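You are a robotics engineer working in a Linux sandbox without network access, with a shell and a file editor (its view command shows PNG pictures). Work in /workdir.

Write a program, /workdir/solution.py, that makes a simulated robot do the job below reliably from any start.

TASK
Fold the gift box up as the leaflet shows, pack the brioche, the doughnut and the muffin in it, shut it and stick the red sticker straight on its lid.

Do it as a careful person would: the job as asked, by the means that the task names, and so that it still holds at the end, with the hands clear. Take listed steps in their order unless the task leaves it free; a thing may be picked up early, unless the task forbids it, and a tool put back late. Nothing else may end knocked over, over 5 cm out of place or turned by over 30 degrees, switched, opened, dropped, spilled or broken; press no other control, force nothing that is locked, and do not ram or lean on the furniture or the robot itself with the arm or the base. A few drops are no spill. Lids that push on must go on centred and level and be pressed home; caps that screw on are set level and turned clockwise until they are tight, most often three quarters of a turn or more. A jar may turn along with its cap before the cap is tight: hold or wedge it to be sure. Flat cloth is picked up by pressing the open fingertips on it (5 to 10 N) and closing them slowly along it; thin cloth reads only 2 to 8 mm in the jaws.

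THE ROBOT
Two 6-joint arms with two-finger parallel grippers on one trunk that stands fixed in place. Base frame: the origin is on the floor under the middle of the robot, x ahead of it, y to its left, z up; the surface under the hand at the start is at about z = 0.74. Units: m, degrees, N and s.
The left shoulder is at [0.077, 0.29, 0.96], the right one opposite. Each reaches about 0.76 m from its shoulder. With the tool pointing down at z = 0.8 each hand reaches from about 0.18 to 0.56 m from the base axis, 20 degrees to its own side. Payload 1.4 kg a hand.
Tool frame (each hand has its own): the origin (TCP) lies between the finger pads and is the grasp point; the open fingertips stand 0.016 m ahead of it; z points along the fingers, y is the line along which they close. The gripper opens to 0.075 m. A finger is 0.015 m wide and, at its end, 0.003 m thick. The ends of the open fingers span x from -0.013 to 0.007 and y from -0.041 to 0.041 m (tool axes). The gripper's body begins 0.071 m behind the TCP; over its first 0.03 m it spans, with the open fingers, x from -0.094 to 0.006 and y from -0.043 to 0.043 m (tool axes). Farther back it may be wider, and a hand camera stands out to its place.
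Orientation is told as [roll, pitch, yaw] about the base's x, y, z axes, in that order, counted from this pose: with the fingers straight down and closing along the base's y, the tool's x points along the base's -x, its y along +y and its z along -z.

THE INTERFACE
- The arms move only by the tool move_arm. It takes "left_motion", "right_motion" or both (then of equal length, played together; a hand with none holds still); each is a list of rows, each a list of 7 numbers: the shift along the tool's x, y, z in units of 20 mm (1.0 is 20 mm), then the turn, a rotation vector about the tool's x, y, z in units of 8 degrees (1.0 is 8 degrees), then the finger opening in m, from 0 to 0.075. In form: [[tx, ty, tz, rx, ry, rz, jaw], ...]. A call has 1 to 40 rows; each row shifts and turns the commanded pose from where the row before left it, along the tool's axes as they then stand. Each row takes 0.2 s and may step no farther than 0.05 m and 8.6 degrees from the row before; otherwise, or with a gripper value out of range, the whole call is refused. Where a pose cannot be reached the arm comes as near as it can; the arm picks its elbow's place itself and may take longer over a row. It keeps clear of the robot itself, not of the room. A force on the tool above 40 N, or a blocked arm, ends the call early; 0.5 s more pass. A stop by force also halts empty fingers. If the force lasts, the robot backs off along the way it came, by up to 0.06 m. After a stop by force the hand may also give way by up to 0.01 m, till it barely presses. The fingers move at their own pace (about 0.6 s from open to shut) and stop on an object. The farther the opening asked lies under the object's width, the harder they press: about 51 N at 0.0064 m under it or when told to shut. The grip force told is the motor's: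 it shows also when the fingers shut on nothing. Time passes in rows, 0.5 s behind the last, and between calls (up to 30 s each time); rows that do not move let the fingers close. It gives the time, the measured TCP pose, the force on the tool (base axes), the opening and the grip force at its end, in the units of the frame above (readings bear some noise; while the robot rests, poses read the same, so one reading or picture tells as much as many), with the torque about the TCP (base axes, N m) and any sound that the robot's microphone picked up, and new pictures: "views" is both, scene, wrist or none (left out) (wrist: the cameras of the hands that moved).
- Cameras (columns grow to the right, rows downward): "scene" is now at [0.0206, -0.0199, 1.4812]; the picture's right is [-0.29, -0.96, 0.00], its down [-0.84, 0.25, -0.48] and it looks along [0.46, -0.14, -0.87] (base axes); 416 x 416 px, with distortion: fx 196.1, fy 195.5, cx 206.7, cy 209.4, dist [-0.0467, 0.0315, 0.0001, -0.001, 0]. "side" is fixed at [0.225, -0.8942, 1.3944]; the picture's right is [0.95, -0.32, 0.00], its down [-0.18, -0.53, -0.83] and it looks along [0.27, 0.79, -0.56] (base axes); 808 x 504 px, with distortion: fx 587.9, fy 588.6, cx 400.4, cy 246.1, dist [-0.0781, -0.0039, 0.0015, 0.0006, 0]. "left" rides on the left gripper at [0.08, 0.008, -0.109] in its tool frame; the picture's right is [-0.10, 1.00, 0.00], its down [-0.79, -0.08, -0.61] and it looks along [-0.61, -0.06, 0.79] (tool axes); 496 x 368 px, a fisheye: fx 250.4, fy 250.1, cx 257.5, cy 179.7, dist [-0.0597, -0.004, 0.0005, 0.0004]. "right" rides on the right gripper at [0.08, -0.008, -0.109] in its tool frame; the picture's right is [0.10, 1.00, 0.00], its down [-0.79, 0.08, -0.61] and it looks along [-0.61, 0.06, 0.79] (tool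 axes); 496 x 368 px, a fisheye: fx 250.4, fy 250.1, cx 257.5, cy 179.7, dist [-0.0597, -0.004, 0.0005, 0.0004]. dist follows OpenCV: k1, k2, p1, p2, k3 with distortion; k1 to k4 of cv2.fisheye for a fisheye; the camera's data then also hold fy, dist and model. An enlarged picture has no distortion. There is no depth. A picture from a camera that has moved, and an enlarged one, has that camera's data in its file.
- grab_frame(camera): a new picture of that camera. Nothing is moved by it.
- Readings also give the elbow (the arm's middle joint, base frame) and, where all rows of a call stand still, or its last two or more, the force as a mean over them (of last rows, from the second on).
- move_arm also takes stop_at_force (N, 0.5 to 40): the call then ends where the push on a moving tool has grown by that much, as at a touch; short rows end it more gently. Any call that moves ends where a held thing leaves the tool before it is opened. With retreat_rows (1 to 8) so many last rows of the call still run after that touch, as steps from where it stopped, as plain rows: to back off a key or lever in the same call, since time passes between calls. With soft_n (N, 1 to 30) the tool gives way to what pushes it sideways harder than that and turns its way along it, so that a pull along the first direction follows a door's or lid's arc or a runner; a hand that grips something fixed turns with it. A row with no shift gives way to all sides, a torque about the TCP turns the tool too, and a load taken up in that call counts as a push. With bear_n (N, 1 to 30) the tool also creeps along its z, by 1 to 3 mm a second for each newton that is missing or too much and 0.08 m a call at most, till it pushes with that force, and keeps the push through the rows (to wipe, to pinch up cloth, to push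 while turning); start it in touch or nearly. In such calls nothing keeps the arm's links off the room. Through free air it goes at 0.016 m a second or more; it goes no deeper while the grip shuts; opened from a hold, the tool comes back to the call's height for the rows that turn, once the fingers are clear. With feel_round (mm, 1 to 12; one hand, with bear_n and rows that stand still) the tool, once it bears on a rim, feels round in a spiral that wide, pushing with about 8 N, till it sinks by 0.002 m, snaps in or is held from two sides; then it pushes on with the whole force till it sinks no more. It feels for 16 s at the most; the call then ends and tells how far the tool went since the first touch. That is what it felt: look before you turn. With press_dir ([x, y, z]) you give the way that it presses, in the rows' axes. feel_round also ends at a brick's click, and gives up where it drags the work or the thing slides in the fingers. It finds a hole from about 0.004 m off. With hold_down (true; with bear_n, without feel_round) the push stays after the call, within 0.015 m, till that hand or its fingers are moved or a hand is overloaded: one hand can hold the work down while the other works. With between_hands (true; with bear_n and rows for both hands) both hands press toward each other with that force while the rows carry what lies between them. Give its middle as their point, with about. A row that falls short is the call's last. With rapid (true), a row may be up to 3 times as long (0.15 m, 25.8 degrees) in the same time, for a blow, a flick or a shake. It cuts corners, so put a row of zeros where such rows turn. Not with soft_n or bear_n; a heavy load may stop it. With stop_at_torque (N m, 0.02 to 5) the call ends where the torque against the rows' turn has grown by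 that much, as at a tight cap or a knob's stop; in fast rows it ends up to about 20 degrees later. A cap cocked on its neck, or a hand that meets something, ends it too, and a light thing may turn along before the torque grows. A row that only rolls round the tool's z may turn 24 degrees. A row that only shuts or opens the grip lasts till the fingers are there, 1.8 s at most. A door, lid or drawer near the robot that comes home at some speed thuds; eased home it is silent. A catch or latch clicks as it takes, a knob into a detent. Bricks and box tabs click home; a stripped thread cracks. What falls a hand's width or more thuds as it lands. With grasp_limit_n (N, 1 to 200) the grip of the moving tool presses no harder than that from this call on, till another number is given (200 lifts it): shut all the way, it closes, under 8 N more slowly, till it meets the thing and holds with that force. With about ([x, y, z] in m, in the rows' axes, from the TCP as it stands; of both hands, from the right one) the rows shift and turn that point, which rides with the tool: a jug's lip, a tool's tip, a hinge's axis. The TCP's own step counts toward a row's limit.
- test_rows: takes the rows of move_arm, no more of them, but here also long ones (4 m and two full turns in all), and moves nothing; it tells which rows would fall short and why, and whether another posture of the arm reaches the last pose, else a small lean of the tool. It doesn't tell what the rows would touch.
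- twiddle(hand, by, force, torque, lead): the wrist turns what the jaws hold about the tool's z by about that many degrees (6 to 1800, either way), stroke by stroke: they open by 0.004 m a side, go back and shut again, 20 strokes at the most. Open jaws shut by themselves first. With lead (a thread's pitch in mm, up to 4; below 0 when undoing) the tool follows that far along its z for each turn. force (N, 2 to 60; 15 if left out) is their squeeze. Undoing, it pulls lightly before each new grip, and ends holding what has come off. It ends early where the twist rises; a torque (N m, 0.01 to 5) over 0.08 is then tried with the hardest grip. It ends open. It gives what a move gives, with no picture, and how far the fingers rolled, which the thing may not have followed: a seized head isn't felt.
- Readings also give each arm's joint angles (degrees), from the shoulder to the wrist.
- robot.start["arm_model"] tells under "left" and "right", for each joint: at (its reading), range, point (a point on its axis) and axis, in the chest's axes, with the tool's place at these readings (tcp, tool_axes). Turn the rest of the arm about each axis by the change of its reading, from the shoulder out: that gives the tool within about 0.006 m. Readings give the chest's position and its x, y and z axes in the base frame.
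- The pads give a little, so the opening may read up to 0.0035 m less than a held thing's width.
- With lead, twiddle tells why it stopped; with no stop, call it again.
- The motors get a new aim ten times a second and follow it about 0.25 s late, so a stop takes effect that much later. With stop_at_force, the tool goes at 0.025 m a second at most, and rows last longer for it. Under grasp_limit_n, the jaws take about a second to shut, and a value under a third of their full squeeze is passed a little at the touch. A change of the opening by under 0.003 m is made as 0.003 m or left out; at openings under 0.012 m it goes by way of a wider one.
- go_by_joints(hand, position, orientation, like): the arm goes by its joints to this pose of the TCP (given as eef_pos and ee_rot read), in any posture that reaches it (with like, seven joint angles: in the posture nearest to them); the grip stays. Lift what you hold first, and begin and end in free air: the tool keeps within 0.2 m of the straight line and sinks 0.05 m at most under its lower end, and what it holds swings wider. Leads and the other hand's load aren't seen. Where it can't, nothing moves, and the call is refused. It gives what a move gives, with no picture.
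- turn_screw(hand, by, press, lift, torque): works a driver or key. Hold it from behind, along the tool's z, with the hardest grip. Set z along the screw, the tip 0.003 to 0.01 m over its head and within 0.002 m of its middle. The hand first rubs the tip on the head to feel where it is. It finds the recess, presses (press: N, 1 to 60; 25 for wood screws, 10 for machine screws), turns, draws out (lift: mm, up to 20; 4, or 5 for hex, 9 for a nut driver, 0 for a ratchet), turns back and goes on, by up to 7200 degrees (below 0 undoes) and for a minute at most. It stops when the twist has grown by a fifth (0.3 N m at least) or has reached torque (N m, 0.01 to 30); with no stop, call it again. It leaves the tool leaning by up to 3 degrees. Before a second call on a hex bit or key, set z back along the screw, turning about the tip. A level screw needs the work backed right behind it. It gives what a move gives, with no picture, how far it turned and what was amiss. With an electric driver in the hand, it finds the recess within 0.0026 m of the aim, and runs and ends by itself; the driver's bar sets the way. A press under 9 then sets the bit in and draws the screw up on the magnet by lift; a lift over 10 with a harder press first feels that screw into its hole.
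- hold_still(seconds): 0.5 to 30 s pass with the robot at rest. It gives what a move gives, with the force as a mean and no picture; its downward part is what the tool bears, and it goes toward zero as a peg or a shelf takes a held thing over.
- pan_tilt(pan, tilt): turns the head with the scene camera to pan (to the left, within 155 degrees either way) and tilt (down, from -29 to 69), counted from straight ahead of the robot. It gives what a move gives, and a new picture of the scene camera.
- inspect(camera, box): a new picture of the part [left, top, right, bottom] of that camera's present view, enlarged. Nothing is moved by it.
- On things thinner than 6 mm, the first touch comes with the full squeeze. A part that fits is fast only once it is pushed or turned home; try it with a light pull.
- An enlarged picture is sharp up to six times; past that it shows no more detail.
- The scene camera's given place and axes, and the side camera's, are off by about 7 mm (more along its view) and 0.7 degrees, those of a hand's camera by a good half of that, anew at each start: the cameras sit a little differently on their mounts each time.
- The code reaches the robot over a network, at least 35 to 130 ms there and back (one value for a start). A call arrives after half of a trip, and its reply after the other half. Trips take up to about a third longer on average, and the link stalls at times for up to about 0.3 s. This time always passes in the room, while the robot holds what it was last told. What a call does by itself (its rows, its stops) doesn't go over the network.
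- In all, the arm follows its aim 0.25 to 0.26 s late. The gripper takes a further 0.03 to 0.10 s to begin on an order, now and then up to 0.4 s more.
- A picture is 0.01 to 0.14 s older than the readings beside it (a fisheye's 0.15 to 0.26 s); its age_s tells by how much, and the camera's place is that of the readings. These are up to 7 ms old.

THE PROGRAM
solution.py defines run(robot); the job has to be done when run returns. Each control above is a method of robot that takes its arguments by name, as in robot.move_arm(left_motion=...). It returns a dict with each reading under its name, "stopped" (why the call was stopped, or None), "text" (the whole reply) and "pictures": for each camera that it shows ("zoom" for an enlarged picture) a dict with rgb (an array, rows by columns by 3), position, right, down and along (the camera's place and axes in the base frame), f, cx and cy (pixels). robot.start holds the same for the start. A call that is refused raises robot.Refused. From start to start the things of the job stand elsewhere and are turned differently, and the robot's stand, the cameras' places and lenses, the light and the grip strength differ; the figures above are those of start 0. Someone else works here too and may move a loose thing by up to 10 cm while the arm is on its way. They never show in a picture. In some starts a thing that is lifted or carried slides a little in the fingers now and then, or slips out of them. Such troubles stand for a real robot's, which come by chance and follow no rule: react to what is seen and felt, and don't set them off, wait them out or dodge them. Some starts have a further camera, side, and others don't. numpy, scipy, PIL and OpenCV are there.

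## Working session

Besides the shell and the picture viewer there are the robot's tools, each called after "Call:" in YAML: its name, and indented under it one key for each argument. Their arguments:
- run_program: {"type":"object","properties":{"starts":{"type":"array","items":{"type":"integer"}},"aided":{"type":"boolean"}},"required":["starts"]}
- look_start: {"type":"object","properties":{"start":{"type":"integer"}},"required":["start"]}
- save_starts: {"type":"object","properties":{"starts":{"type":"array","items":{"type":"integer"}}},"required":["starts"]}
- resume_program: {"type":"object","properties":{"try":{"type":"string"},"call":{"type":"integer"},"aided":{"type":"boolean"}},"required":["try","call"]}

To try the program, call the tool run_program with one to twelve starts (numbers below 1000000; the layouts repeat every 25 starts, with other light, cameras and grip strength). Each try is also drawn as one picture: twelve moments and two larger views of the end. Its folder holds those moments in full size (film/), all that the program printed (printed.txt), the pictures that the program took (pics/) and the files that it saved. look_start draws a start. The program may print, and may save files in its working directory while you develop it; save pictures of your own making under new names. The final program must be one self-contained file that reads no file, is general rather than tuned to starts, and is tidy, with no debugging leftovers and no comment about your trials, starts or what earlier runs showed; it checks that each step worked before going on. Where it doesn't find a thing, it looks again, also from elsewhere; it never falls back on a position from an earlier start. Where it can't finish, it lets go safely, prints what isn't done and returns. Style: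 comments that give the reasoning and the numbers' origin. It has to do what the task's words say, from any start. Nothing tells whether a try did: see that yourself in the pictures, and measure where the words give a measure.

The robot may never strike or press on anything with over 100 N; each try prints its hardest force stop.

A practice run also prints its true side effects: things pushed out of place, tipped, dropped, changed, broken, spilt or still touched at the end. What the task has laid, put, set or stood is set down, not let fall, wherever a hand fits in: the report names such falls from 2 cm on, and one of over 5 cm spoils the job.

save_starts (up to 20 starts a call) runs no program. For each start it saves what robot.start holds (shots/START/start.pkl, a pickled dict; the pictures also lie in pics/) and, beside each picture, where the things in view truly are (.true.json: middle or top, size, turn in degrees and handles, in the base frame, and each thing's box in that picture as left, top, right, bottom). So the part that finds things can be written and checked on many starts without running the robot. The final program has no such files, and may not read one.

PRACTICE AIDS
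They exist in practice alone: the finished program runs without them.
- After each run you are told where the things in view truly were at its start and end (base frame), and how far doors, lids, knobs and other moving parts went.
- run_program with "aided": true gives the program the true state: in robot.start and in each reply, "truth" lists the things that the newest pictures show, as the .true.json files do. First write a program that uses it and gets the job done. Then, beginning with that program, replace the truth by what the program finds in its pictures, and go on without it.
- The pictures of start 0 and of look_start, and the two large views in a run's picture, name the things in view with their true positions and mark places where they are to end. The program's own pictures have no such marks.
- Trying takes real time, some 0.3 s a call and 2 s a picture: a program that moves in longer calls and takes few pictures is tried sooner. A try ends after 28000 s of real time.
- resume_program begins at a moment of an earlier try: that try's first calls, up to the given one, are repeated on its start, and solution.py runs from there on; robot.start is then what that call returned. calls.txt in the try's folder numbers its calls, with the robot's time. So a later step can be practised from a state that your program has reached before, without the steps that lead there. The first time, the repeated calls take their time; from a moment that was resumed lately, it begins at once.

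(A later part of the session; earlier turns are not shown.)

View /workdir/dev/m.png

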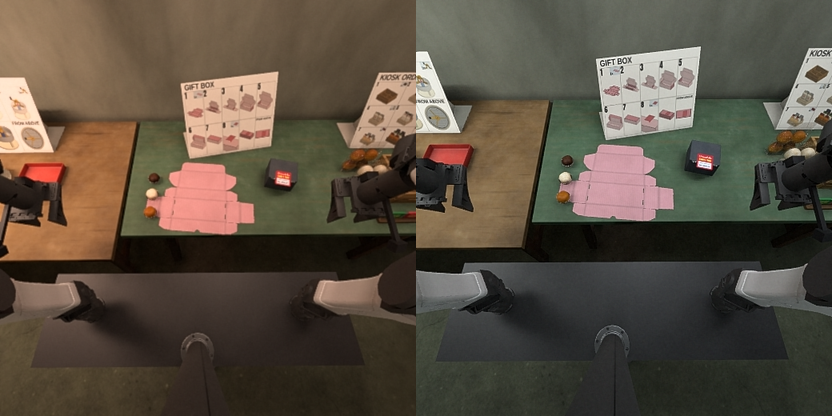

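```bash
cd /workdir; wc -l src/*; cat src/b_vision.py
```

```text
   286 src/a_geometry.py
   408 src/b_vision.py
   244 src/c_hand.py
    76 src/c_station.py
   369 src/c_work.py
   293 src/d_move.py
   306 src/e_walls.py
   206 src/f_sides.py
   231 src/g_lid.py
   132 src/h_sticker.py
    29 src/i_job.py
  2580 total


# ---------------------------------------------------------------- pictures

class View:
    """A picture and its camera; the columns of R are the picture's right, down and line of sight."""

    def __init__(self, picture):
        self.data, self.rgb = picture, picture["rgb"]
        self.p = vec(*picture["position"])
        self.R = np.stack([picture["right"], picture["down"], picture["along"]], 1).astype(float)
        self.focal = vec(picture["f"], picture.get("fy", picture["f"]))
        self.centre = vec(picture["cx"], picture["cy"])

    def move(self, R, t):
        self.p, self.R = R @ self.p + t, R @ self.R
        return self

    def project(self, points):
        d = (points - self.p) @ self.R
        flat, k = d[..., :2] / np.maximum(d[..., 2:], 1e-3), self.data.get("dist")
        if k is not None:
            r = np.linalg.norm(flat, axis=-1, keepdims=True) + 1e-9
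            if self.data["model"] == "fisheye":
                angle = np.arctan(r)
                flat = flat * angle * np.polyval([*k[::-1], 1], angle**2) / r
            else:
                # The two tangential terms are under half a pixel and are left out.
                flat = flat * np.polyval([k[4], k[1], k[0], 1], r**2)
        return flat * self.focal + self.centre

    def rays(self, pixels):
        """Directions through pixels of an enlarged picture, which has no distortion."""
        flat = (np.asarray(pixels, float) - self.centre) / self.focal
        return unit(np.concatenate([flat, np.ones_like(flat[..., :1])], -1) @ self.R.T)

    def on_level(self, pixels, z):
        rays = self.rays(pixels)
        return self.p + rays * (z - self.p[2]) / rays[..., 2:]

    def colours(self, points, image):
        pixels = self.project(points).astype(np.float32).reshape(len(points), -1, 2)
        found = cv2.remap(image, pixels[..., 0], pixels[..., 1], cv2.INTER_LINEAR)
        return found.reshape(points.shape[:-1] + image.shape[2:])

    def plan(self, centre, half, cell):
        """The picture laid out on the level plane through centre: a grid of points, and their colours."""
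        steps = np.arange(-round(half / cell), round(half / cell) + 1) * cell
        points = centre + steps[:, None, None] * U + steps[:, None] * V
        return points, self.colours(points, self.rgb).astype(np.float32)


def is_pink(rgb):
    """Pink has more red than green, and, unlike wood or pastry, about as much blue as green."""
    r, g, b = np.moveaxis(rgb.astype(np.float32), -1, 0)
    tone = (r - g) / (r + g + 20)
    return (tone > 0.045) & (tone < 0.33) & (b > 0.82 * g)


def is_green(rgb):
    r, g, b = np.moveaxis(rgb, -1, 0)
    return (g > 1.12 * r) & (g > 1.05 * b)


def outline_samples():
    """Points every 4 mm along all panels' outlines: owner, place, direction and outward normal."""
    rows = []
    for owner, (_, _, outline) in enumerate(PANELS.values()):
        corners = np.c_[outline, np.zeros(len(outline))] / 1000
        following = np.roll(corners, -1, 0)
        up = unit(np.cross(corners, following).sum(0))
        for a, b in zip(corners, following):
            count = int(np.linalg.norm(b - a) / 0.004 + 0.3)
            rows += [(owner, a + (b - a) * (k + 0.5) / count, unit(b - a), np.cross(unit(b - a), up))
                     for k in range(count)]
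    return [np.array(column) for column in zip(*rows)]


def carried_by(hinge):
    """Which panels move when this hinge turns."""
    def hangs_on(name):
        return name is not None and (name == hinge or hangs_on(PANELS[name][0]))
    return np.array([hangs_on(name) for name in PANELS])


OWNER, EDGE_AT, EDGE_ALONG, EDGE_OUT = outline_samples()
CARRIED = {hinge: carried_by(hinge) for hinge in HINGES}


def placed_frames(box):
    frames = panel_frames(box.angles).values()
    return np.array([box.R @ R for R, _ in frames]), np.array([box.p + box.R @ t for _, t in frames])


def first_panel(frames, eye, rays):
    """The panel that each ray meets first, or -1."""
    nearest, who = np.full(len(rays), np.inf), np.full(len(rays), -1)
    for index, (R, t, mask) in enumerate(zip(*frames, MASKS.values())):
        origin, d = (eye - t) @ R, rays @ R
        along = -origin[2] / np.where(np.abs(d[:, 2]) < 1e-9, 1e-9, d[:, 2])
        cell = np.clip(np.round((origin[:2] + along[:, None] * d[:, :2]) * 2000 + 550), 0, 1099).astype(int)
        hit = mask[cell[:, 0], cell[:, 1]] & (along > 0) & (along < nearest)
        nearest[hit], who[hit] = along[hit], index
    return who


def hidden(eye, points, balls):
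    """Whether one of the balls, or the plate under the robot's shoulders, hides each point from the eye."""
    centres, radii = balls
    rays, offsets = unit(points - eye), centres - eye
    along = rays @ offsets.T
    miss = np.sum(offsets**2, 1) - along**2
    by_ball = (miss < radii**2) & (along > 0.05) & (along < np.linalg.norm(points - eye, axis=-1)[..., None])
    x, y, _ = np.moveaxis(eye + rays * (PLATE_TOP - eye[2]) / rays[..., 2:], -1, 0)
    by_plate = (x < PLATE_FRONT + 0.012) & (np.abs(y) < PLATE_SIDE + 0.012)
    return by_ball.any(-1) | by_plate & (points[..., 2] < PLATE_TOP) & (eye[2] > PLATE_TOP)


class Edges:
    """The box's edges that a camera should see, and how the picture changes across each."""

    def __init__(self, view, box, balls, reach, only=None):
        Rs, ts = frames = placed_frames(box)
        index = np.arange(len(OWNER)) if only is None else np.flatnonzero(only[OWNER])
        R = Rs[OWNER[index]]
        points = np.einsum("nij,nj->ni", R, EDGE_AT[index]) + ts[OWNER[index]]
        sight = unit(points - view.p)
        across = unit(np.cross(sight, np.einsum("nij,nj->ni", R, EDGE_ALONG[index])) + 1e-12)
        facing = np.einsum("nij,nj,ni->n", R, EDGE_OUT[index], across)
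        across *= np.sign(facing)[:, None]
        behind = first_panel(frames, view.p, points + 0.003 * across - view.p)
        seen = first_panel(frames, view.p, points - 0.0012 * across - view.p) == OWNER[index]
        # Two panels that lie nearly parallel are lit alike and show no edge between them.
        seen &= (behind < 0) | (np.abs(np.sum(Rs[behind][:, :, 2] * R[:, :, 2], 1)) < 0.97)
        pixel = view.project(points)
        seen &= (pixel > 4).all(1) & (pixel < np.array(view.rgb.shape[1::-1]) - 4).all(1)
        seen &= (np.abs(facing) > 0.15) & ~hidden(view.p, points, balls)
        self.index, self.points, self.across = index[seen], points[seen], across[seen]
        self.outline = behind[seen] < 0
        # The card is 1.5 mm thick, so its outline stands out from its middle plane.
        self.proud = 0.00075 * np.abs(np.sum(R[seen][:, :, 2] * self.across, 1))
        self.offsets = np.linspace(-1, 1, 61) * (reach + 0.004)
        self.strength = np.zeros((seen.sum(), 61))
        if seen.any():
            self.measure(view, reach)

    def measure(self, view, reach):
        if not hasattr(view, "smooth"):
            view.smooth = cv2.GaussianBlur(view.rgb.astype(np.float32), (0, 0), 0.8)
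        line = self.points[:, None] + (self.proud[:, None] + self.offsets)[..., None] * self.across[:, None]
        rgb = view.colours(line, view.smooth)
        pixel = np.median(np.linalg.norm(self.points - view.p, axis=1)) / view.focal[0]
        gap = int(np.clip(np.ceil(max(0.001, 1.8 * pixel) / (self.offsets[1] - self.offsets[0])), 1, 12))
        inside, outside = rgb[:, :-2 * gap], rgb[:, 2 * gap:]
        red = (inside[..., 0] - inside[..., 1]) - (outside[..., 0] - outside[..., 1])
        against_room = np.where(is_pink(outside), 0, np.maximum(red, 0) / (inside[..., 0] + 10))
        shade = np.abs(np.log((inside.sum(-1) + 10) / (outside.sum(-1) + 10)))
        against_card = np.where(is_pink(outside), np.maximum(shade - 0.02, 0), 0)
        step = np.where(self.outline[:, None], against_room, against_card) * is_pink(inside)
        self.strength[:, gap:-gap] = step
        self.strength[:, np.abs(self.offsets) > reach + 0.002] = 0
        self.gap = gap

    def found(self, reach):
        """How far out each edge was found, and how much that is to be trusted."""
        best = (np.sqrt(self.strength) * np.exp(-0.5 * (self.offsets / reach)**2)).argmax(1)[:, None]
        window = np.clip(best + np.arange(-2 * self.gap, 2 * self.gap + 1), 0, 60)
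        strength = np.take_along_axis(self.strength, window, 1)
        weight = np.maximum(strength - 0.5 * strength.max(1, keepdims=True), 0)
        offset = (weight * self.offsets[window]).sum(1) / (weight.sum(1) + 1e-9)
        return offset, np.minimum(strength.max(1) / 0.08, 1)


def fit_box(view, box, balls, pivot, doubt, hinges, start=np.zeros(6), reaches=(0.014, 0.008, 0.004, 0.0025, 0.0025)):
    """Fits the box to a picture. doubt is the covariance of its shift and turn about the pivot;
    hinges gives the spread of each angle in degrees. Returns the box, the shift and turn, the
    covariance of all that was fitted, and the share of the edges that were found in place."""
    names = list(hinges)
    prior = np.zeros((6 + len(names),) * 2)
    prior[:6, :6] = np.linalg.inv(doubt)
    prior[6:, 6:] = np.diag(1 / np.radians([hinges[name] for name in names])**2)

    def changed(x):
        angles = {name: box.angles[name] + np.degrees(change) for name, change in zip(names, x[6:])}
        return Box(turn(x[3:6]) @ box.R, pivot + x[:3] + turn(x[3:6]) @ (box.p - pivot), {**box.angles, **angles})

    x = np.r_[start, np.zeros(len(names))]
    fitted = changed(x)
    for reach in reaches:
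        edges = Edges(view, fitted, balls, reach)
        if len(edges.index) < 12:
            return box, np.zeros(6), np.linalg.inv(prior), 0
        offset, trust = edges.found(reach)
        target = edges.points + offset[:, None] * edges.across
        owner = OWNER[edges.index]
        for _ in range(4):
            Rs, ts = placed_frames(fitted)
            points = np.einsum("nij,nj->ni", Rs[owner], EDGE_AT[edges.index]) + ts[owner]
            miss = np.sum((points - target) * edges.across, 1)
            columns = [edges.across, np.cross(points - pivot, edges.across)]
            for name in names:
                k, (axis, at) = list(PANELS).index(name), PANELS[name][1]
                spin = Rs[k] @ np.cross(np.eye(3)[axis], W) * np.sign(at)
                motion = np.cross(spin, points - ts[k] - Rs[k][:, axis] * at / 1000)
                columns.append((np.sum(motion * edges.across, 1) * CARRIED[name][owner])[:, None])
            J = np.hstack(columns)
            # Neighbouring samples share their errors, hence 1.5 mm each though an edge is found to 0.3 mm.
            weight = trust / (1 + (miss / max(0.0008, reach / 4))**2) / 0.0015**2
            # Edges within the outline are easily mistaken for each other or for shadows.
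            weight *= np.where(edges.outline, 1, 0.15)
            information = prior + J.T @ (J * weight[:, None])
            x -= np.linalg.solve(information, J.T @ (weight * miss) + prior @ x)
            fitted = changed(x)
    share = np.mean(((trust > 0.3) & (np.abs(miss) < 0.0015))[edges.outline]) if edges.outline.any() else 0
    return fitted, x[:6], np.linalg.inv(information), share


def scan_hinge(view, box, balls, name, low, high):
    """The box with the angle at which the edges that hang on this hinge match the picture best."""
    axis, at = PANELS[name][1]

    def score(trial):
        edges = Edges(view, trial, balls, 0.008, CARRIED[name])
        here, inside, outside = (np.minimum(edges.strength[:, np.abs(edges.offsets - shift) < 0.003].max(1) / 0.08, 1)
                                 for shift in (0, -0.007, 0.007))
        # An edge counts by what it has over its surroundings, and less near the crease, where it hardly moves.
        lever = np.minimum(np.abs(EDGE_AT[edges.index, axis] - at / 1000) / 0.02, 1)
        # An ear's lower edge lies along the edge of the side flap, and would be found even with no ear there.
        lever *= np.abs(EDGE_AT[edges.index, 0]) > 0.06 * ("ear" in name)
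        return lever @ (here - (inside + outside) / 2 - 0.15) - abs(trial.angles[name] - box.angles[name]) / 15

    return max((box.folded({name: angle}) for angle in np.arange(low, high + 1, 3.0)), key=score)


def match_box(view, box, balls, pivot, doubt, ranges):
    """Like fit_box, where some hinges may stand anywhere in a range of angles."""
    spreads = {name: 10 if name in ranges else 0.5 if name == "base" else 2 for name in HINGES}
    best = fit_box(view, box, balls, pivot, doubt, spreads)
    # If that fails, the fit starts anew from far out along each main axis of the doubt.
    scale = vec(1, 1, 1, 0.15, 0.15, 0.15)
    values, axes = np.linalg.eigh(doubt * np.outer(scale, scale))
    for start in [np.zeros(6)] + [k * np.sqrt(values[n]) * axes[:, n] / scale for n in (5, 4, 3) for k in (2, -2)]:
        if best[3] < 0.5:
            fit = fit_box(view, box, balls, pivot, doubt, spreads, start, (0.03, 0.02, 0.012, 0.007, 0.004, 0.0025))
            best = max(best, fit, key=lambda fit: fit[3])
    scanned = best[0]
    for name, (low, high) in ranges.items():
        scanned = scan_hinge(view, scanned, balls, name, low, high)
    if any(abs(scanned.angles[name] - best[0].angles[name]) > 4 for name in ranges):
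        box = box.folded({name: scanned.angles[name] for name in ranges})
        return fit_box(view, box, balls, pivot, doubt, spreads, best[1])
    return best


def inner_share(view, box, balls):
    """The share of the edges within the box's outline that are found in place."""
    edges = Edges(view, box, balls, 0.0025)
    offset, trust = edges.found(0.0025)
    return np.sum((trust > 0.3) & (np.abs(offset) < 0.002) & ~edges.outline) / (np.sum(~edges.outline) + 1)


def search_box(view, shapes, balls, turns, half):
    """Each shape of the box, shifted and turned so that it covers as much pink and as little else
    as it can. The best comes first."""
    cell, side, place = 0.006, 60, shapes[0].p
    points, rgb = view.plan(place, half + cell * side, cell)
    pink = np.where(hidden(view.p, points, balls) | (rgb.sum(-1) == 0), 0, 2 * is_pink(rgb) - 1).astype(np.float32)

    def cover(box, angle):
        rays = place + (box.surface() - place) @ rot(W, angle).T - view.p
        shadow = view.p + rays * (TABLE - view.p[2]) / rays[:, 2:] - place
        template = np.zeros((2 * side + 1,) * 2, np.float32)
        template[tuple(np.clip(np.round(shadow[:, :2] / cell).astype(int) + side, 0, 2 * side).T)] = 1
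        match = cv2.matchTemplate(pink, cv2.morphologyEx(template, cv2.MORPH_CLOSE, np.ones((3, 3))), cv2.TM_CCORR)
        row, column = np.unravel_index(match.argmax(), match.shape)
        return -match.max(), Box(rot(W, angle) @ box.R, points[row + side, column + side], box.angles)

    found = [min((cover(box, angle) for angle in turns), key=itemgetter(0)) for box in shapes]
    return [box for _, box in sorted(found, key=itemgetter(0))]


# Green over red and blue over red, each from and to. The card has about 0.77 and 0.8, the green table 1.25 and 1.
WOOD = 0.74, 0.9, 0.45, 0.66
PASTRIES = {"brioche": (0.42, 0.72, 0, 0.29), "doughnut": (0.8, 1.06, 0.5, 0.97), "muffin": (0.4, 0.74, 0.29, 0.58)}


def find_pastry(view, name, near, half, possible=None):
    """Where a round patch of the pastry's colour is, 50 mm across, and how clearly it stands out.
    possible tells of points whether a pastry can be seen there."""
    points, rgb = view.plan(near, half + 0.04, 0.002)
    r, g, b = np.moveaxis(cv2.GaussianBlur(rgb, (0, 0), 1), -1, 0)

    def tinted(g_low, g_high, b_low, b_high):
        return (g > g_low * r) & (g < g_high * r) & (b > b_low * r) & (b < b_high * r)

    mask, wood = tinted(*PASTRIES[name]), tinted(*WOOD)
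    if wood.sum() > 1300:
        # That is twice as much as a pastry covers. The light may shift the wood's tint, so it is taken from this picture.
        mask &= np.abs(g - np.median(g[wood] / r[wood]) * r) > 0.05 * r
    if name == "doughnut":
        # The robot's own parts can have its tint, but are darker than the table, even beside its shaded side.
        mask &= g > 0.62 * np.median(g[is_green(rgb) | wood | mask])
    if possible:
        mask[mask] = possible(points[mask])
    radius = np.hypot(*np.mgrid[-20:21, -20:21]) * 2
    disc, ring = radius < 20, (radius > 32) & (radius < 41)
    score = cv2.filter2D(mask.astype(np.float32), -1, disc / disc.sum() - 2 * ring / ring.sum())[20:-20, 20:-20]
    place = points[20:-20, 20:-20][np.unravel_index(score.argmax(), score.shape)]
    for _ in range(3 * int(score.max() > 0.1)):
        patch = (mask & (np.linalg.norm(points - place, axis=-1) < 0.035)).astype(np.uint8)
        if name == "doughnut":
            # Between its sugar, it may have the wood's tint.
            cv2.fillConvexPoly(patch, cv2.convexHull(cv2.findNonZero(patch)), 1)
        place = points[patch > 0].mean(0)
    return place, score.max()


def map_table(view):
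    """The green table's near and left edges, and points on the leaflets that stand on it."""
    points, rgb = view.plan(vec(0.55, -0.05, TABLE), 0.55, 0.005)
    r, g, b = np.moveaxis(rgb, -1, 0)
    green = is_green(rgb)
    level = np.median(g[green])
    green = cv2.morphologyEx((green & (g > 0.55 * level)).astype(np.uint8), cv2.MORPH_OPEN, np.ones((3, 3))) > 0
    # In some light the robot's plate looks green, too.
    green &= points[..., 0] > PLATE_FRONT - 0.008
    # The table's front face is green too, and shows as 10 mm more of it.
    near, left = np.percentile(points[green, 0], 0.3) + 0.008, np.percentile(points[green, 1], 99.7)
    white = (np.minimum(r, b) > 0.68 * g) & (g > 0.88 * r) & (g > 1.45 * level)
    white = cv2.morphologyEx(white.astype(np.uint8), cv2.MORPH_CLOSE, np.ones((3, 3)))
    _, labels, stats, _ = cv2.connectedComponentsWithStats(white)
    paper = (labels > 0) & (stats[labels, 4] > 500) & (points[..., 0] > near + 0.2)
    columns = np.flatnonzero(paper.any(0))[::3]
    foot = points[paper.argmax(0)[columns], columns]
    # A leaflet leans back by half its height.
    return near, left, (foot[:, None] + np.arange(0, 0.26, 0.02)[:, None] * vec(0.5, 0, 1)).reshape(-1, 3)


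def map_clutter(sights, sticker, edge):
    """Points on whatever stands to the right of the feeder, taken to be as tall as the packets, 160 mm.
    Each sight is a view and the arms that hide some of it."""
    seen = bare = False
    for view, (centres, radii) in sights:
        points, rgb = view.plan(vec(0.45, -0.6, TABLE), 0.36, 0.006)
        seen |= ~hidden(view.p, points, (np.vstack([centres, sticker.world((45, 0, -35))]), np.r_[radii + 0.015, 0.105]))
        bare |= is_green(cv2.GaussianBlur(rgb, (0, 0), 0.7))
    taken = seen & ~bare & (points[..., 0] > edge + 0.015) & (points[..., 1] < sticker.p[1] - 0.08)
    taken = cv2.morphologyEx(taken.astype(np.uint8), cv2.MORPH_OPEN, np.ones((3, 3))) > 0
    return (points[::3, ::3][taken[::3, ::3], None] + np.arange(0, 0.17, 0.02)[:, None] * W).reshape(-1, 3)


def redness(rgb):
    """About 0.6 on the sticker, 0.2 to 0.35 on the pink card, and 0 on whatever is white or grey."""
    r, g, b = np.moveaxis(rgb.astype(np.float32), -1, 0)
    return (r - np.maximum(g, b)) / (r + 15)


def search_sticker(view, near, half):
    """The frame of the red oblong of the sticker's size that lies level; u points away from the robot."""
    points, rgb = view.plan(near, half, 0.001)
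    red = cv2.morphologyEx((redness(rgb) > 0.42) & (rgb[..., 2] > 0.75 * rgb[..., 1]) * np.uint8(1), cv2.MORPH_CLOSE, np.ones((7, 7)))
    found = []
    for contour in cv2.findContours(red, cv2.RETR_EXTERNAL, cv2.CHAIN_APPROX_NONE)[0]:
        (column, row), sides, angle = cv2.minAreaRect(contour)
        yaw = (45 - angle) % 90 - 45
        found.append((np.abs(np.sort(sides) - (60, 70)).max(), Box(rot(W, yaw), points[round(row), round(column)])))
    miss, frame = min(found, key=lambda pair: pair[0], default=(99, None))
    return frame if miss < 12 else None


def sticker_outline():
    """Points every 2.5 mm round the sticker, 70 by 60 mm, and the direction of the edge at each."""
    corners = np.array([(-35, -30, 0), (35, -30, 0), (35, 30, 0), (-35, 30, 0)], float)
    rows = [(a + (b - a) * k, unit(b - a)) for a, b in zip(corners, np.roll(corners, -1, 0))
            for k in np.linspace(0.06, 0.94, 24)]
    return [np.array(column) for column in zip(*rows)]


def fit_sticker(view, frame, balls, shift, degrees):
    """Fits the flat sticker to a picture, given how far it may be shifted and turned about each of
    its axes. Returns its frame, and the share of its edges in view that were found in place."""
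    at, along = sticker_outline()
    red = cv2.GaussianBlur(redness(view.rgb), (0, 0), 0.7)
    prior = np.diag(1 / np.r_[np.multiply(shift, np.ones(3)), np.radians(degrees) * np.ones(3)]**2)
    x, fitted = np.zeros(6), frame
    for reach in (0.016, 0.01, 0.006, 0.003):
        points = fitted.world(at)
        across = unit(np.cross(points - view.p, along @ fitted.R.T))
        across *= np.sign(np.sum(across * (points - fitted.p), 1))[:, None]
        offsets = np.arange(-reach - 0.001, reach + 0.0011, 0.00025)
        line = view.colours(points[:, None] + offsets[:, None] * across[:, None], red)
        drop = np.where(line[:, :-8] > 0.38, np.maximum(line[:, :-8] - line[:, 8:] - 0.08, 0), 0)
        # The print makes edges too, so the outermost one counts.
        last = drop.shape[1] - 1 - np.argmax(drop[:, ::-1] > 0.03, 1)
        drop *= np.abs(np.arange(drop.shape[1]) - last[:, None] + 4) <= 5
        seen = ~hidden(view.p, points, balls)
        found = seen & (drop.max(1) > 0.03)
        if found.sum() < 15:
            return frame, 0
        target = points + across * (drop @ offsets[4:-4] / (drop.sum(1) + 1e-9))[:, None]
        for _ in range(5):
            points = fitted.world(at)
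            miss = np.sum((points - target) * across, 1)
            J = np.hstack([across @ frame.R, np.cross(points - fitted.p, across) @ frame.R])
            weight = found / (1 + (miss / (reach / 4))**2) / 0.001**2
            x -= np.linalg.solve(prior + J.T @ (J * weight[:, None]), J.T @ (weight * miss) + prior @ x)
            fitted = Box(frame.R @ turn(x[3:]), frame.p + frame.R @ x[:3])
    return fitted, np.mean((found & (np.abs(miss) < 0.001))[seen])
```

```bash
cd /workdir; cat src/c_work.py; cat src/i_job.py
```

```text
# ---------------------------------------------------------------- the robot as a whole

# The variances of the box's place and turn before a look at it: it may have slid, but stays on the table.
BOX_DOUBT = np.diag(vec(0.012, 0.012, 0.001, 0.004, 0.004, 0.06)**2)


class Worker:
    """Moves the hands, looks, and keeps what is known of the table."""

    def __init__(self, robot):
        self.robot, self.state = robot, robot.start
        self.hands = {side: Hand(self, side) for side in (1, -1)}
        self.clicks = self.jolts = 0
        self.head_mount = np.eye(3), np.zeros(3)
        self.wide = self.box = self.sticker = None
        # The green table's near and left edges, and the x at which the leaflet stands on it.
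        self.edge = self.left_edge = self.far = None
        self.fixed = np.zeros((0, 3))
        # The places of the pastries that stand on the table, and the v of those in the box.
        self.pastries, self.packed = {}, {}
        # The directions in which pastries have been pulled off the blank.
        self.pulls = {}
        # The sides whose tabs are home, and how often each side has been tried.
        self.locked, self.goes = set(), {1: 0, -1: 0}

    def call(self, name, **arguments):
        try:
            reply = getattr(self.robot, name)(**arguments)
        except self.robot.Refused as why:
            raise Trouble(f"the robot refused {name}: {why}") from None
        if "left_eef_pos" in reply:
            self.state = reply
        self.clicks += "".join(re.findall(r"heard: (.*)", reply["text"])).count("click")
        return reply

    def wait(self, seconds):
        self.call("hold_still", seconds=seconds)

    def move(self, goals, step=0.03, degrees=7.5, grip=None):
        """Takes one hand or both through their goals, in step. grip limits the squeeze."""
        before = {hand: (hand.command, hand.jaw, hand.goal) for hand in goals}
        rows, ends = {hand: [] for hand in goals}, []
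        try:
            for stage in zip(*goals.values()):
                for hand, goal in zip(goals, stage):
                    rows[hand] += hand.rows_to(goal, step, degrees)
                ends.append(max(map(len, rows.values())))
                for hand in goals:
                    rows[hand] += [[0] * 6 + [hand.jaw]] * (ends[-1] - len(rows[hand]))
        except Trouble:
            for hand in goals:
                hand.command, hand.jaw, hand.goal = before[hand]
            raise
        for hand in goals:
            hand.limit = grip or hand.limit
        for start in range(0, ends[-1], 40):
            row = self.send({hand: rows[hand][start:start + 40] for hand in goals})
            if row is not None:
                stage = np.searchsorted(ends, start + row, "right")
                # A goal that the robot keeps falling just short of is as good as reached.
                if self.jolts > 2 and all(np.linalg.norm(hand.pose()[0] - path[stage].p) < 0.02 for hand, path in goals.items()):
                    stage, self.jolts = stage + 1, 1
                if stage < len(ends):
                    self.move({hand: path[stage:] for hand, path in goals.items()}, step, degrees)
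                return

    def send(self, rows):
        """Plays rows. Returns the row from which they have to be played again, if any."""
        motions = {hand.name + "_motion": np.array(part).tolist() for hand, part in rows.items()}
        reply = self.call("move_arm", grasp_limit_n=max(hand.limit for hand in rows), **motions)
        why = reply["stopped"] or "".join(re.findall(r".*out of reach.*", reply["text"]))
        if not why:
            self.jolts = 0
            return None
        row = int((re.findall(r"row (\d+)", why) or [1])[0]) - 1
        for hand, part in rows.items():
            hand.jaw = part[row][6]
            hand.restart()
        # A panel that slides between the fingers, a jolt to the holding hand, or a small shortfall do no harm.
        self.jolts += 1
        short = [(float(m), float(degrees)) for m, degrees in re.findall(r"short by ([\d.]+) m and ([\d.]+) deg", why)]
        harmless = "left the tool" in why or not any(f"{hand.name} hand" in why for hand in rows)
        harmless |= bool(short) and all(m < 0.02 and degrees < 10 for m, degrees in short)
        # A stop takes the push off a hand that stood still, too.
        idle = {hand: hand.goal for hand in self.hands.values() if hand not in rows and reply["stopped"]}
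        for hand in idle:
            hand.restart()
        if self.jolts > 6 or not harmless:
            raise Trouble(f"an arm stopped: {why}")
        for hand, goal in idle.items():
            hand.move(goal, step=0.008)
        return row

    def obstacles(self):
        ring = [(0.03 * cos(angle), 0.03 * sin(angle), z) for angle in range(0, 360, 45) for z in (-0.015, 0.015)]
        return np.vstack([self.fixed, *(place + ring for place in self.pastries.values())])

    def room(self, hand):
        other = self.hands[-hand.side]
        points = self.obstacles() if self.box is None else np.vstack([self.box.surface(), self.obstacles()])
        return Room(points, arm_balls(other.side, other.q(), other.jaw))

    def beside(self, hand, goal):
        """The gap between the arms, with one hand at a goal."""
        arm = arm_balls(hand.side, joints(hand.side, goal.p, goal.R), goal.jaw)
        return arms_apart(arm, self.room(hand).balls)[HAND_BALLS:].min()

    def park(self, hand, swing=0):
        """Takes a hand out of the other's way, and out of the head camera's; swing turns it farther out."""
        shoulder, R = vec(0.06, 0.3 * hand.side, 0.98), rot(W, swing * hand.side)
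        goal = Aim(shoulder + R @ vec(0.22, 0.12 * hand.side, swing / 1500), R @ tool(W - 0.3 * U, V), hand.jaw)
        if np.linalg.norm(hand.goal.p - goal.p) > 0.02:
            hand.travel(goal)

    def release(self):
        """Stops pushing, lets go, and takes both hands clear. Whatever of this fails, the rest is still tried."""
        low = [hand for hand in self.hands.values() if hand.pose()[0][2] < 0.94]
        steps = (lambda hand: hand.move(Aim(*hand.pose(), hand.jaw)),
                 lambda hand: hand.laden or hand.grip(min(75, hand.width() * 1000 + 22)),
                 lambda hand: hand.move(hand.goal.backed(0.03), step=0.01),
                 lambda hand: hand.move(hand.goal.moved(vec(0, 0.01 * hand.side, 0.03)), step=0.015))
        for hand in self.hands.values():
            hand.lag, hand.holding = np.zeros(6), False
        for step, hand in (*product(steps, low), *product([self.park] * 2, self.hands.values())):
            self.jolts = 0
            with suppress(Trouble):
                step(hand)

    def balls(self):
        """Both arms as balls, to tell what they hide."""
        arms = [arm_balls(side, joints(side, *hand.pose()), hand.width()) for side, hand in self.hands.items()]
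        return np.vstack([centres for centres, _ in arms]), np.hstack([radii for _, radii in arms])

    def tool_view(self, hand, crop=None):
        """A picture of the hand's camera, in the tool's axes."""
        if crop is None:
            view = View(self.call("grab_frame", camera=hand.name)["pictures"][hand.name])
        else:
            view = View(self.call("inspect", camera=hand.name, box=[int(n) for n in crop])["pictures"]["zoom"])
        p, R = hand.reading()
        return view.move(R.T, -R.T @ p)

    def come_to_rest(self, hand):
        """A hand's picture is a quarter of a second older than the readings, so the hand has to stand still."""
        for _ in range(4):
            before = hand.reading()[0]
            self.wait(0.5)
            if np.linalg.norm(hand.reading()[0] - before) < 0.002:
                return

    def hand_view(self, hand):
        self.come_to_rest(hand)
        p, R = hand.pose()
        return self.tool_view(hand).move(*hand.mount).move(R, p)

    def head_view(self, centre, half):
        """An enlarged picture of the head camera, which shows so many m round a place."""
        size = np.clip(half * self.wide.focal[0] / np.linalg.norm(centre - self.wide.p), 35, 200)
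        middle = np.clip(self.wide.project(centre), size, len(self.wide.rgb) - 1 - size)
        crop = [int(n) for n in (*middle - size, *middle + size)]
        return View(self.call("inspect", camera="scene", box=crop)["pictures"]["zoom"]).move(*self.head_mount)

    def calibrate(self, hand):
        """Finds from the open fingertips, dark over the bright card, how the camera sits on the hand."""
        self.come_to_rest(hand)
        # The corner of each fingertip that stands out in the picture, in the tool's axes.
        tips = np.array([(0.0055, k * (hand.width() / 2 + 0.0015), 0.016) for k in (-1, 1)])
        column, row = self.tool_view(hand).project(tips.mean(0))
        view = self.tool_view(hand, (column - 100, row - 74, column + 100, row + 74))
        grey = cv2.GaussianBlur(view.rgb.max(2).astype(np.float32), (0, 0), 0.8)
        size, found = int(0.016 * view.focal[0] / 0.15), []
        for column, row in np.round(view.project(tips)).astype(int):
            left, top = max(0, column - size), max(0, row - size)
            patch = grey[top:row + int(1.5 * size), left:column + size]
            bright, dark = np.percentile(patch[:size // 3], 30), np.percentile(patch[-size // 2:], 15)
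            finger = (patch < min((bright + dark) / 2, 1.5 * dark + 15)).astype(np.uint8)
            count, labels, stats, _ = cv2.connectedComponentsWithStats(finger)
            if count < 2:
                return
            rows, columns = np.nonzero(labels == 1 + np.argmax(stats[1:, 4]))
            found.append((left + columns[rows < rows.min() + size / 14].mean(), top + rows.min() - 0.5))
        rays, gap = view.rays(found), tips[1] - tips[0]
        normal = unit(np.cross(*rays))
        seen_gap = unit(gap - normal * (gap @ normal)) * np.linalg.norm(gap)
        depth = np.linalg.lstsq(np.c_[-rays[0], rays[1]], seen_gap, rcond=None)[0][0]
        R = turn(np.cross(unit(seen_gap), unit(gap)))
        place = tips[0] - R @ (depth * rays[0])
        self.note(f"mount {hand.name} {(place - view.p) * 1000} {np.degrees(rotvec(R))}")
        if np.linalg.norm(place - view.p) < 0.018:
            hand.mount, hand.calibrated = (R, place - R @ view.p), True

    def calibrate_hands(self):
        """Calibrates each hand's camera that still needs it, if the hand reaches over the flat blank."""
        for side, hand in self.hands.items():
            goals = []
            for u, v, yaw in product((10, 50, 90), (-25, 0, 25), np.arange(-60, 31, 15) * side):
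                R = rot(W, yaw) @ tool(W - 0.2 * U, V)
                # The camera looks past the fingertips at a spot that lies this far beyond them.
                goals.append(Aim(self.box.world((u, v, 90)) - rot(W, yaw) @ vec(0.07, 0, 0), R, 0.075))
            margins = hand.ease_of(goals, Room(self.obstacles()))
            if not hand.calibrated and margins.max() > 8:
                self.park(self.hands[-side])
                hand.travel(goals[np.argmax(margins)])
                self.calibrate(hand)
                self.look(hand)
                self.park(hand)

    def look(self, hand, **ranges):
        """Corrects where the hand is thought to be, and some hinges, by a picture of the box."""
        view = self.hand_view(hand)
        H, balls = hand.error_map(hand.q()), self.balls()
        # Friction leaves the arm somewhere else after each move, and the light box is easily nudged.
        # If the picture does not fit that, earlier ones may have misled, so all is doubted anew.
        for extra in (0, 1):
            doubt = hand.doubt + np.diag(np.r_[[0] * 6, [0.004] * 3, [0.01] * 3]**2) + extra * FIRST_DOUBT
            before = H @ doubt @ H.T
            box, twist, after, share = match_box(view, self.box, balls, hand.pose()[0], before, ranges)
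            self.note_look(hand, view, box, twist, after, share, ranges)
            # Either the box has been moved, which the head camera will show, or the hand is farther off than thought.
            far = extra or np.linalg.norm(twist[:3]) > 2.5 * np.sqrt(np.trace(before[:3, :3]))
            if share > 0.6 and self.in_place() if far else share > 0.4:
                break
        else:
            raise Trouble(f"the {hand.name} camera does not find the box in its place")
        gain = doubt @ H.T @ np.linalg.inv(before)
        hand.error = hand.error - gain @ twist
        hand.doubt = doubt - gain @ (before - after[:6, :6]) @ gain.T
        self.box.angles.update({name: box.angles[name] for name in ranges})

    def in_place(self):
        """Whether the head camera sees the box where it is thought to be."""
        thought = self.box
        found = self.glance()
        seen, self.box = self.box, thought
        return found and np.abs(seen.surface() - thought.surface()).max() < 0.007

    def approach(self, hand, goal, short=0.03, **ranges):
        """Travels to just short of the goal, and checks there where the hand truly is."""
        hand.travel(goal.backed(short))
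        self.look(hand, **ranges)

    def glance(self, margin=0.05, search=False, **ranges):
        """Finds the box, and some hinges, with the head camera. Tells whether that worked."""
        surface = self.box.surface()
        centre = (surface.min(0) + surface.max(0)) / 2
        view, balls = self.head_view(centre, np.abs(surface - centre).max() + margin), self.balls()
        guesses = [self.box]
        if search:
            changes = [{}] + [{name: angle} for name, span in ranges.items() for angle in np.linspace(*span, 4)]
            guesses = search_box(view, list(map(self.box.folded, changes)), balls, range(-70, 71, 5), 0.18)[:4]
        for guess in guesses:
            box, _, after, share = match_box(view, guess, balls, guess.p, BOX_DOUBT, ranges)
            self.note_survey(view, box, after, share, ranges)
            if share > 0.65 and (np.sqrt(np.diag(after)[[0, 1, 5]]) < (0.0012, 0.0012, 0.008)).all():
                angles = self.box.folded({name: box.angles[name] for name in ranges}).angles
                # The fit may have the box a little above or below the table, along the line of sight.
                place = view.p + (box.p - view.p) * (TABLE - view.p[2]) / (box.p[2] - view.p[2])
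                self.box = Box(rot(W, heading(box.R)), place, angles)
                return True
        return False

    def survey(self, **ranges):
        """Glances at the box; if need be, again with the free hands out of the way, and then all round."""
        if self.glance(**ranges):
            return
        for hand in self.hands.values():
            if not hand.holding:
                self.park(hand)
        if not self.glance(0.1, **ranges) and not self.glance(0.15, True, **ranges):
            raise Trouble("the head camera does not find the box")

    def find_blank(self):
        """The first sight of the blank. As it lies flat on the table, it also shows how the camera sits."""
        self.head_mount, balls = (np.eye(3), np.zeros(3)), self.balls()
        middle = Box(np.eye(3), vec(0.4, 0, TABLE))
        box = search_box(self.head_view(middle.p, 0.55), [middle], balls, range(-180, 180, 6), 0.3)[0]
        view = self.head_view(box.world((50, 0, 0)), 0.3)
        box, _, _, share = match_box(view, box, balls, view.p, np.diag(vec(0.02, 0.02, 0.009, 0.01, 0.01, 0.08)**2), {})
        if share < 0.6:
            raise Trouble("the head camera does not find the blank")
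        R = turn(np.cross(box.R[:, 2], W))
        place = view.p + R @ (box.p - view.p)
        self.head_mount = R, view.p - R @ view.p + (TABLE - place[2]) * W
        self.box = Box(rot(W, heading(R @ box.R)), vec(*place[:2], TABLE))

    def file_pastry(self, view, name, near, half, balls):
        """Looks for a pastry in a picture, and keeps where it is, on the table or in the box."""
        def possible(points):
            # The leaflet shows pastries, too, and the gap between the tables is as dark as the muffin.
            x, y, _ = points.T
            return (x > self.edge) & (x < self.far) & (np.abs(y - self.left_edge) > 0.015) & ~hidden(view.p, points, balls)

        place, score = find_pastry(view, name, near, half, possible)
        u, v, _ = self.box.local(place)
        self.note_pastry(view, name, place, score)
        if score > 0.4 and self.box.angles["back"] > 60 and abs(u) < 50 and abs(v) < 110:
            self.packed[name] = v
        elif score > 0.4:
            self.pastries[name] = place

    def find_pastries(self):
        for hand in self.hands.values():
            if not hand.holding:
                self.park(hand)
        known, self.pastries, self.packed = self.pastries, {}, {}
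        centre = vec(0.45, 0.17, TABLE + 0.024)
        for half in (0.36, 0.55):
            view = self.head_view(centre, half)
            for name in self.missing():
                self.file_pastry(view, name, centre, half, self.balls())
            if not self.missing():
                return
        # An arm or the open lid may hide a pastry; the hand's camera checks its place before it is taken.
        self.pastries.update({name: known[name] for name in self.missing() & known.keys()})

    def missing(self):
        return PASTRIES.keys() - self.pastries.keys() - self.packed.keys()

    def search_pastries(self):
        """Looks with the left hand's camera for the pastries that the head camera has lost."""
        hand = self.hands[1]
        for x, y in product((0.14, 0.3), (-0.1, 0.15, 0.35)):
            spot = vec(self.edge + x, self.left_edge - y, TABLE + 0.022)
            goal = Aim(spot + vec(-0.08, 0, 0.21), tool(W - 0.5 * U, V), hand.jaw)
            if self.missing() and hand.ease_of([goal], self.room(hand))[0] > 0:
                hand.travel(goal)
                view = self.hand_view(hand)
                for name in self.missing():
                    self.file_pastry(view, name, spot, 0.16, self.balls())
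        self.park(hand)

    def find_sticker(self):
        """The sticker lies level on its feeder, 75 mm above the table. The right arm may hide it."""
        centre = vec(0.4, -0.38, TABLE + 0.075)
        self.park(self.hands[1])
        for swing in (0, 55, -70):
            self.park(self.hands[-1], swing)
            frame = search_sticker(self.head_view(centre, 0.3), centre, 0.3)
            if frame is not None:
                frame, share = fit_sticker(self.head_view(frame.p, 0.1), frame, self.balls(), (0.005, 0.005, 0.002), (1, 1, 4))
                # Most of the outline is enough, as the hand's camera looks again before the sticker is taken.
                if share * np.mean(~hidden(self.wide.p, frame.world(sticker_outline()[0]), self.balls())) > 0.68:
                    self.sticker = Box(rot(W, heading(frame.R)), frame.p)
                    return
        raise Trouble("the head camera does not find the sticker")

    def get_bearings(self):
        self.wide = View(self.call("pan_tilt", pan=0, tilt=64)["pictures"]["scene"])
        for hand in self.hands.values():
            self.park(hand)
        self.find_blank()
        whole = lambda: (self.head_view(vec(0.48, -0.05, TABLE), 0.9), self.balls())
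        sights = [whole()]
        self.edge, self.left_edge, leaflets = map_table(sights[0][0])
        self.fixed, self.far = leaflets, leaflets[:, 0].min(initial=1)
        self.find_pastries()
        self.search_pastries()
        if self.missing():
            raise Trouble("not found: " + ", ".join(self.missing()))
        self.find_sticker()
        self.park(self.hands[-1], 55)
        sights.append(whole())
        # The feeder reaches 110 mm beyond the sticker.
        feeder = self.sticker.world(np.mgrid[-35:111:14.5, -60:61:15, -75:1:25].reshape(3, -1).T)
        self.fixed = np.vstack([leaflets, feeder, map_clutter(sights, self.sticker, self.edge)])
        self.note_map(sights)
        self.calibrate_hands()


# ---------------------------------------------------------------- the job

class Job(Labeller):
    def work(self):
        """Does the steps in their order. Each looks for itself at what is still to do, so it can be tried again."""
        steps = [("find the things", self.get_bearings), ("raise the front wall", self.raise_front),
                 ("raise the back wall", self.raise_back), ("build the side walls", self.build_sides),
                 ("pack the pastries", self.pack_pastries), ("bend the lid's wings", self.bend_wings),
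                 ("shut the lid", self.shut), ("stick the sticker on", self.label)]
        for done, (what, step) in enumerate(steps):
            for attempt in range(6):
                self.note_step(done, what, attempt)
                try:
                    step()
                    break
                except Trouble as why:
                    print(f"Trying to {what}: {why}.")
                    self.note_trouble()
                    self.release()
            else:
                print("Not done: " + "; ".join(what for what, _ in steps[done:]) + ".")
                return
        print("Done.")


def run(robot):
    Job(robot).work()
```

Call:
save_starts:
  starts: [249,274,2000,2001,2002,2003,2004,2005,2006,2007,2008,2009,2010,2011,2012,2013,2014,2015,2016,2017]

```text
shots/249: start.pkl, pics/000_scene.true.json, pics/000_right.true.json, pics/000_left.true.json, pics/000_side.true.json
shots/274: start.pkl, pics/000_scene.true.json, pics/000_right.true.json, pics/000_left.true.json, pics/000_side.true.json
shots/2000: start.pkl, pics/000_scene.true.json, pics/000_right.true.json, pics/000_left.true.json, pics/000_side.true.json
shots/2001: start.pkl, pics/000_scene.true.json, pics/000_right.true.json, pics/000_left.true.json, pics/000_side.true.json
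shots/2002: start.pkl, pics/000_scene.true.json, pics/000_right.true.json, pics/000_left.true.json, pics/000_side.true.json
shots/2003: start.pkl, pics/000_scene.true.json, pics/000_right.true.json, pics/000_left.true.json, pics/000_side.true.json
shots/2004: start.pkl, pics/000_scene.true.json, pics/000_right.true.json, pics/000_left.true.json, pics/000_side.true.json
shots/2005: start.pkl, pics/000_scene.true.json, pics/000_right.true.json, pics/000_left.true.json, pics/000_side.true.json
shots/2006: start.pkl, pics/000_scene.true.json, pics/000_right.true.json, pics/000_left.true.json, pics/000_side.true.json
shots/2007: start.pkl, pics/000_scene.true.json, pics/000_right.true.json, pics/000_left.true.json, pics/000_side.true.json
shots/2008: start.pkl, pics/000_scene.true.json, pics/000_right.true.json, pics/000_left.true.json, pics/000_side.true.json
shots/2009: start.pkl, pics/000_scene.true.json, pics/000_right.true.json, pics/000_left.true.json, pics/000_side.true.json
shots/2010: start.pkl, pics/000_scene.true.json, pics/000_right.true.json, pics/000_left.true.json, pics/000_side.true.json
shots/2011: start.pkl, pics/000_scene.true.json, pics/000_right.true.json, pics/000_left.true.json, pics/000_side.true.json
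shots/2012: start.pkl, pics/000_scene.true.json, pics/000_right.true.json, pics/000_left.true.json, pics/000_side.true.json
shots/2013: start.pkl, pics/000_scene.true.json, pics/000_right.true.json, pics/000_left.true.json, pics/000_side.true.json
shots/2014: start.pkl, pics/000_scene.true.json, pics/000_right.true.json, pics/000_left.true.json, pics/000_side.true.json
shots/2015: start.pkl, pics/000_scene.true.json, pics/000_right.true.json, pics/000_left.true.json, pics/000_side.true.json
shots/2016: start.pkl, pics/000_scene.true.json, pics/000_right.true.json, pics/000_left.true.json, pics/000_side.true.json
shots/2017: start.pkl, pics/000_scene.true.json, pics/000_right.true.json, pics/000_left.true.json, pics/000_side.true.json
```

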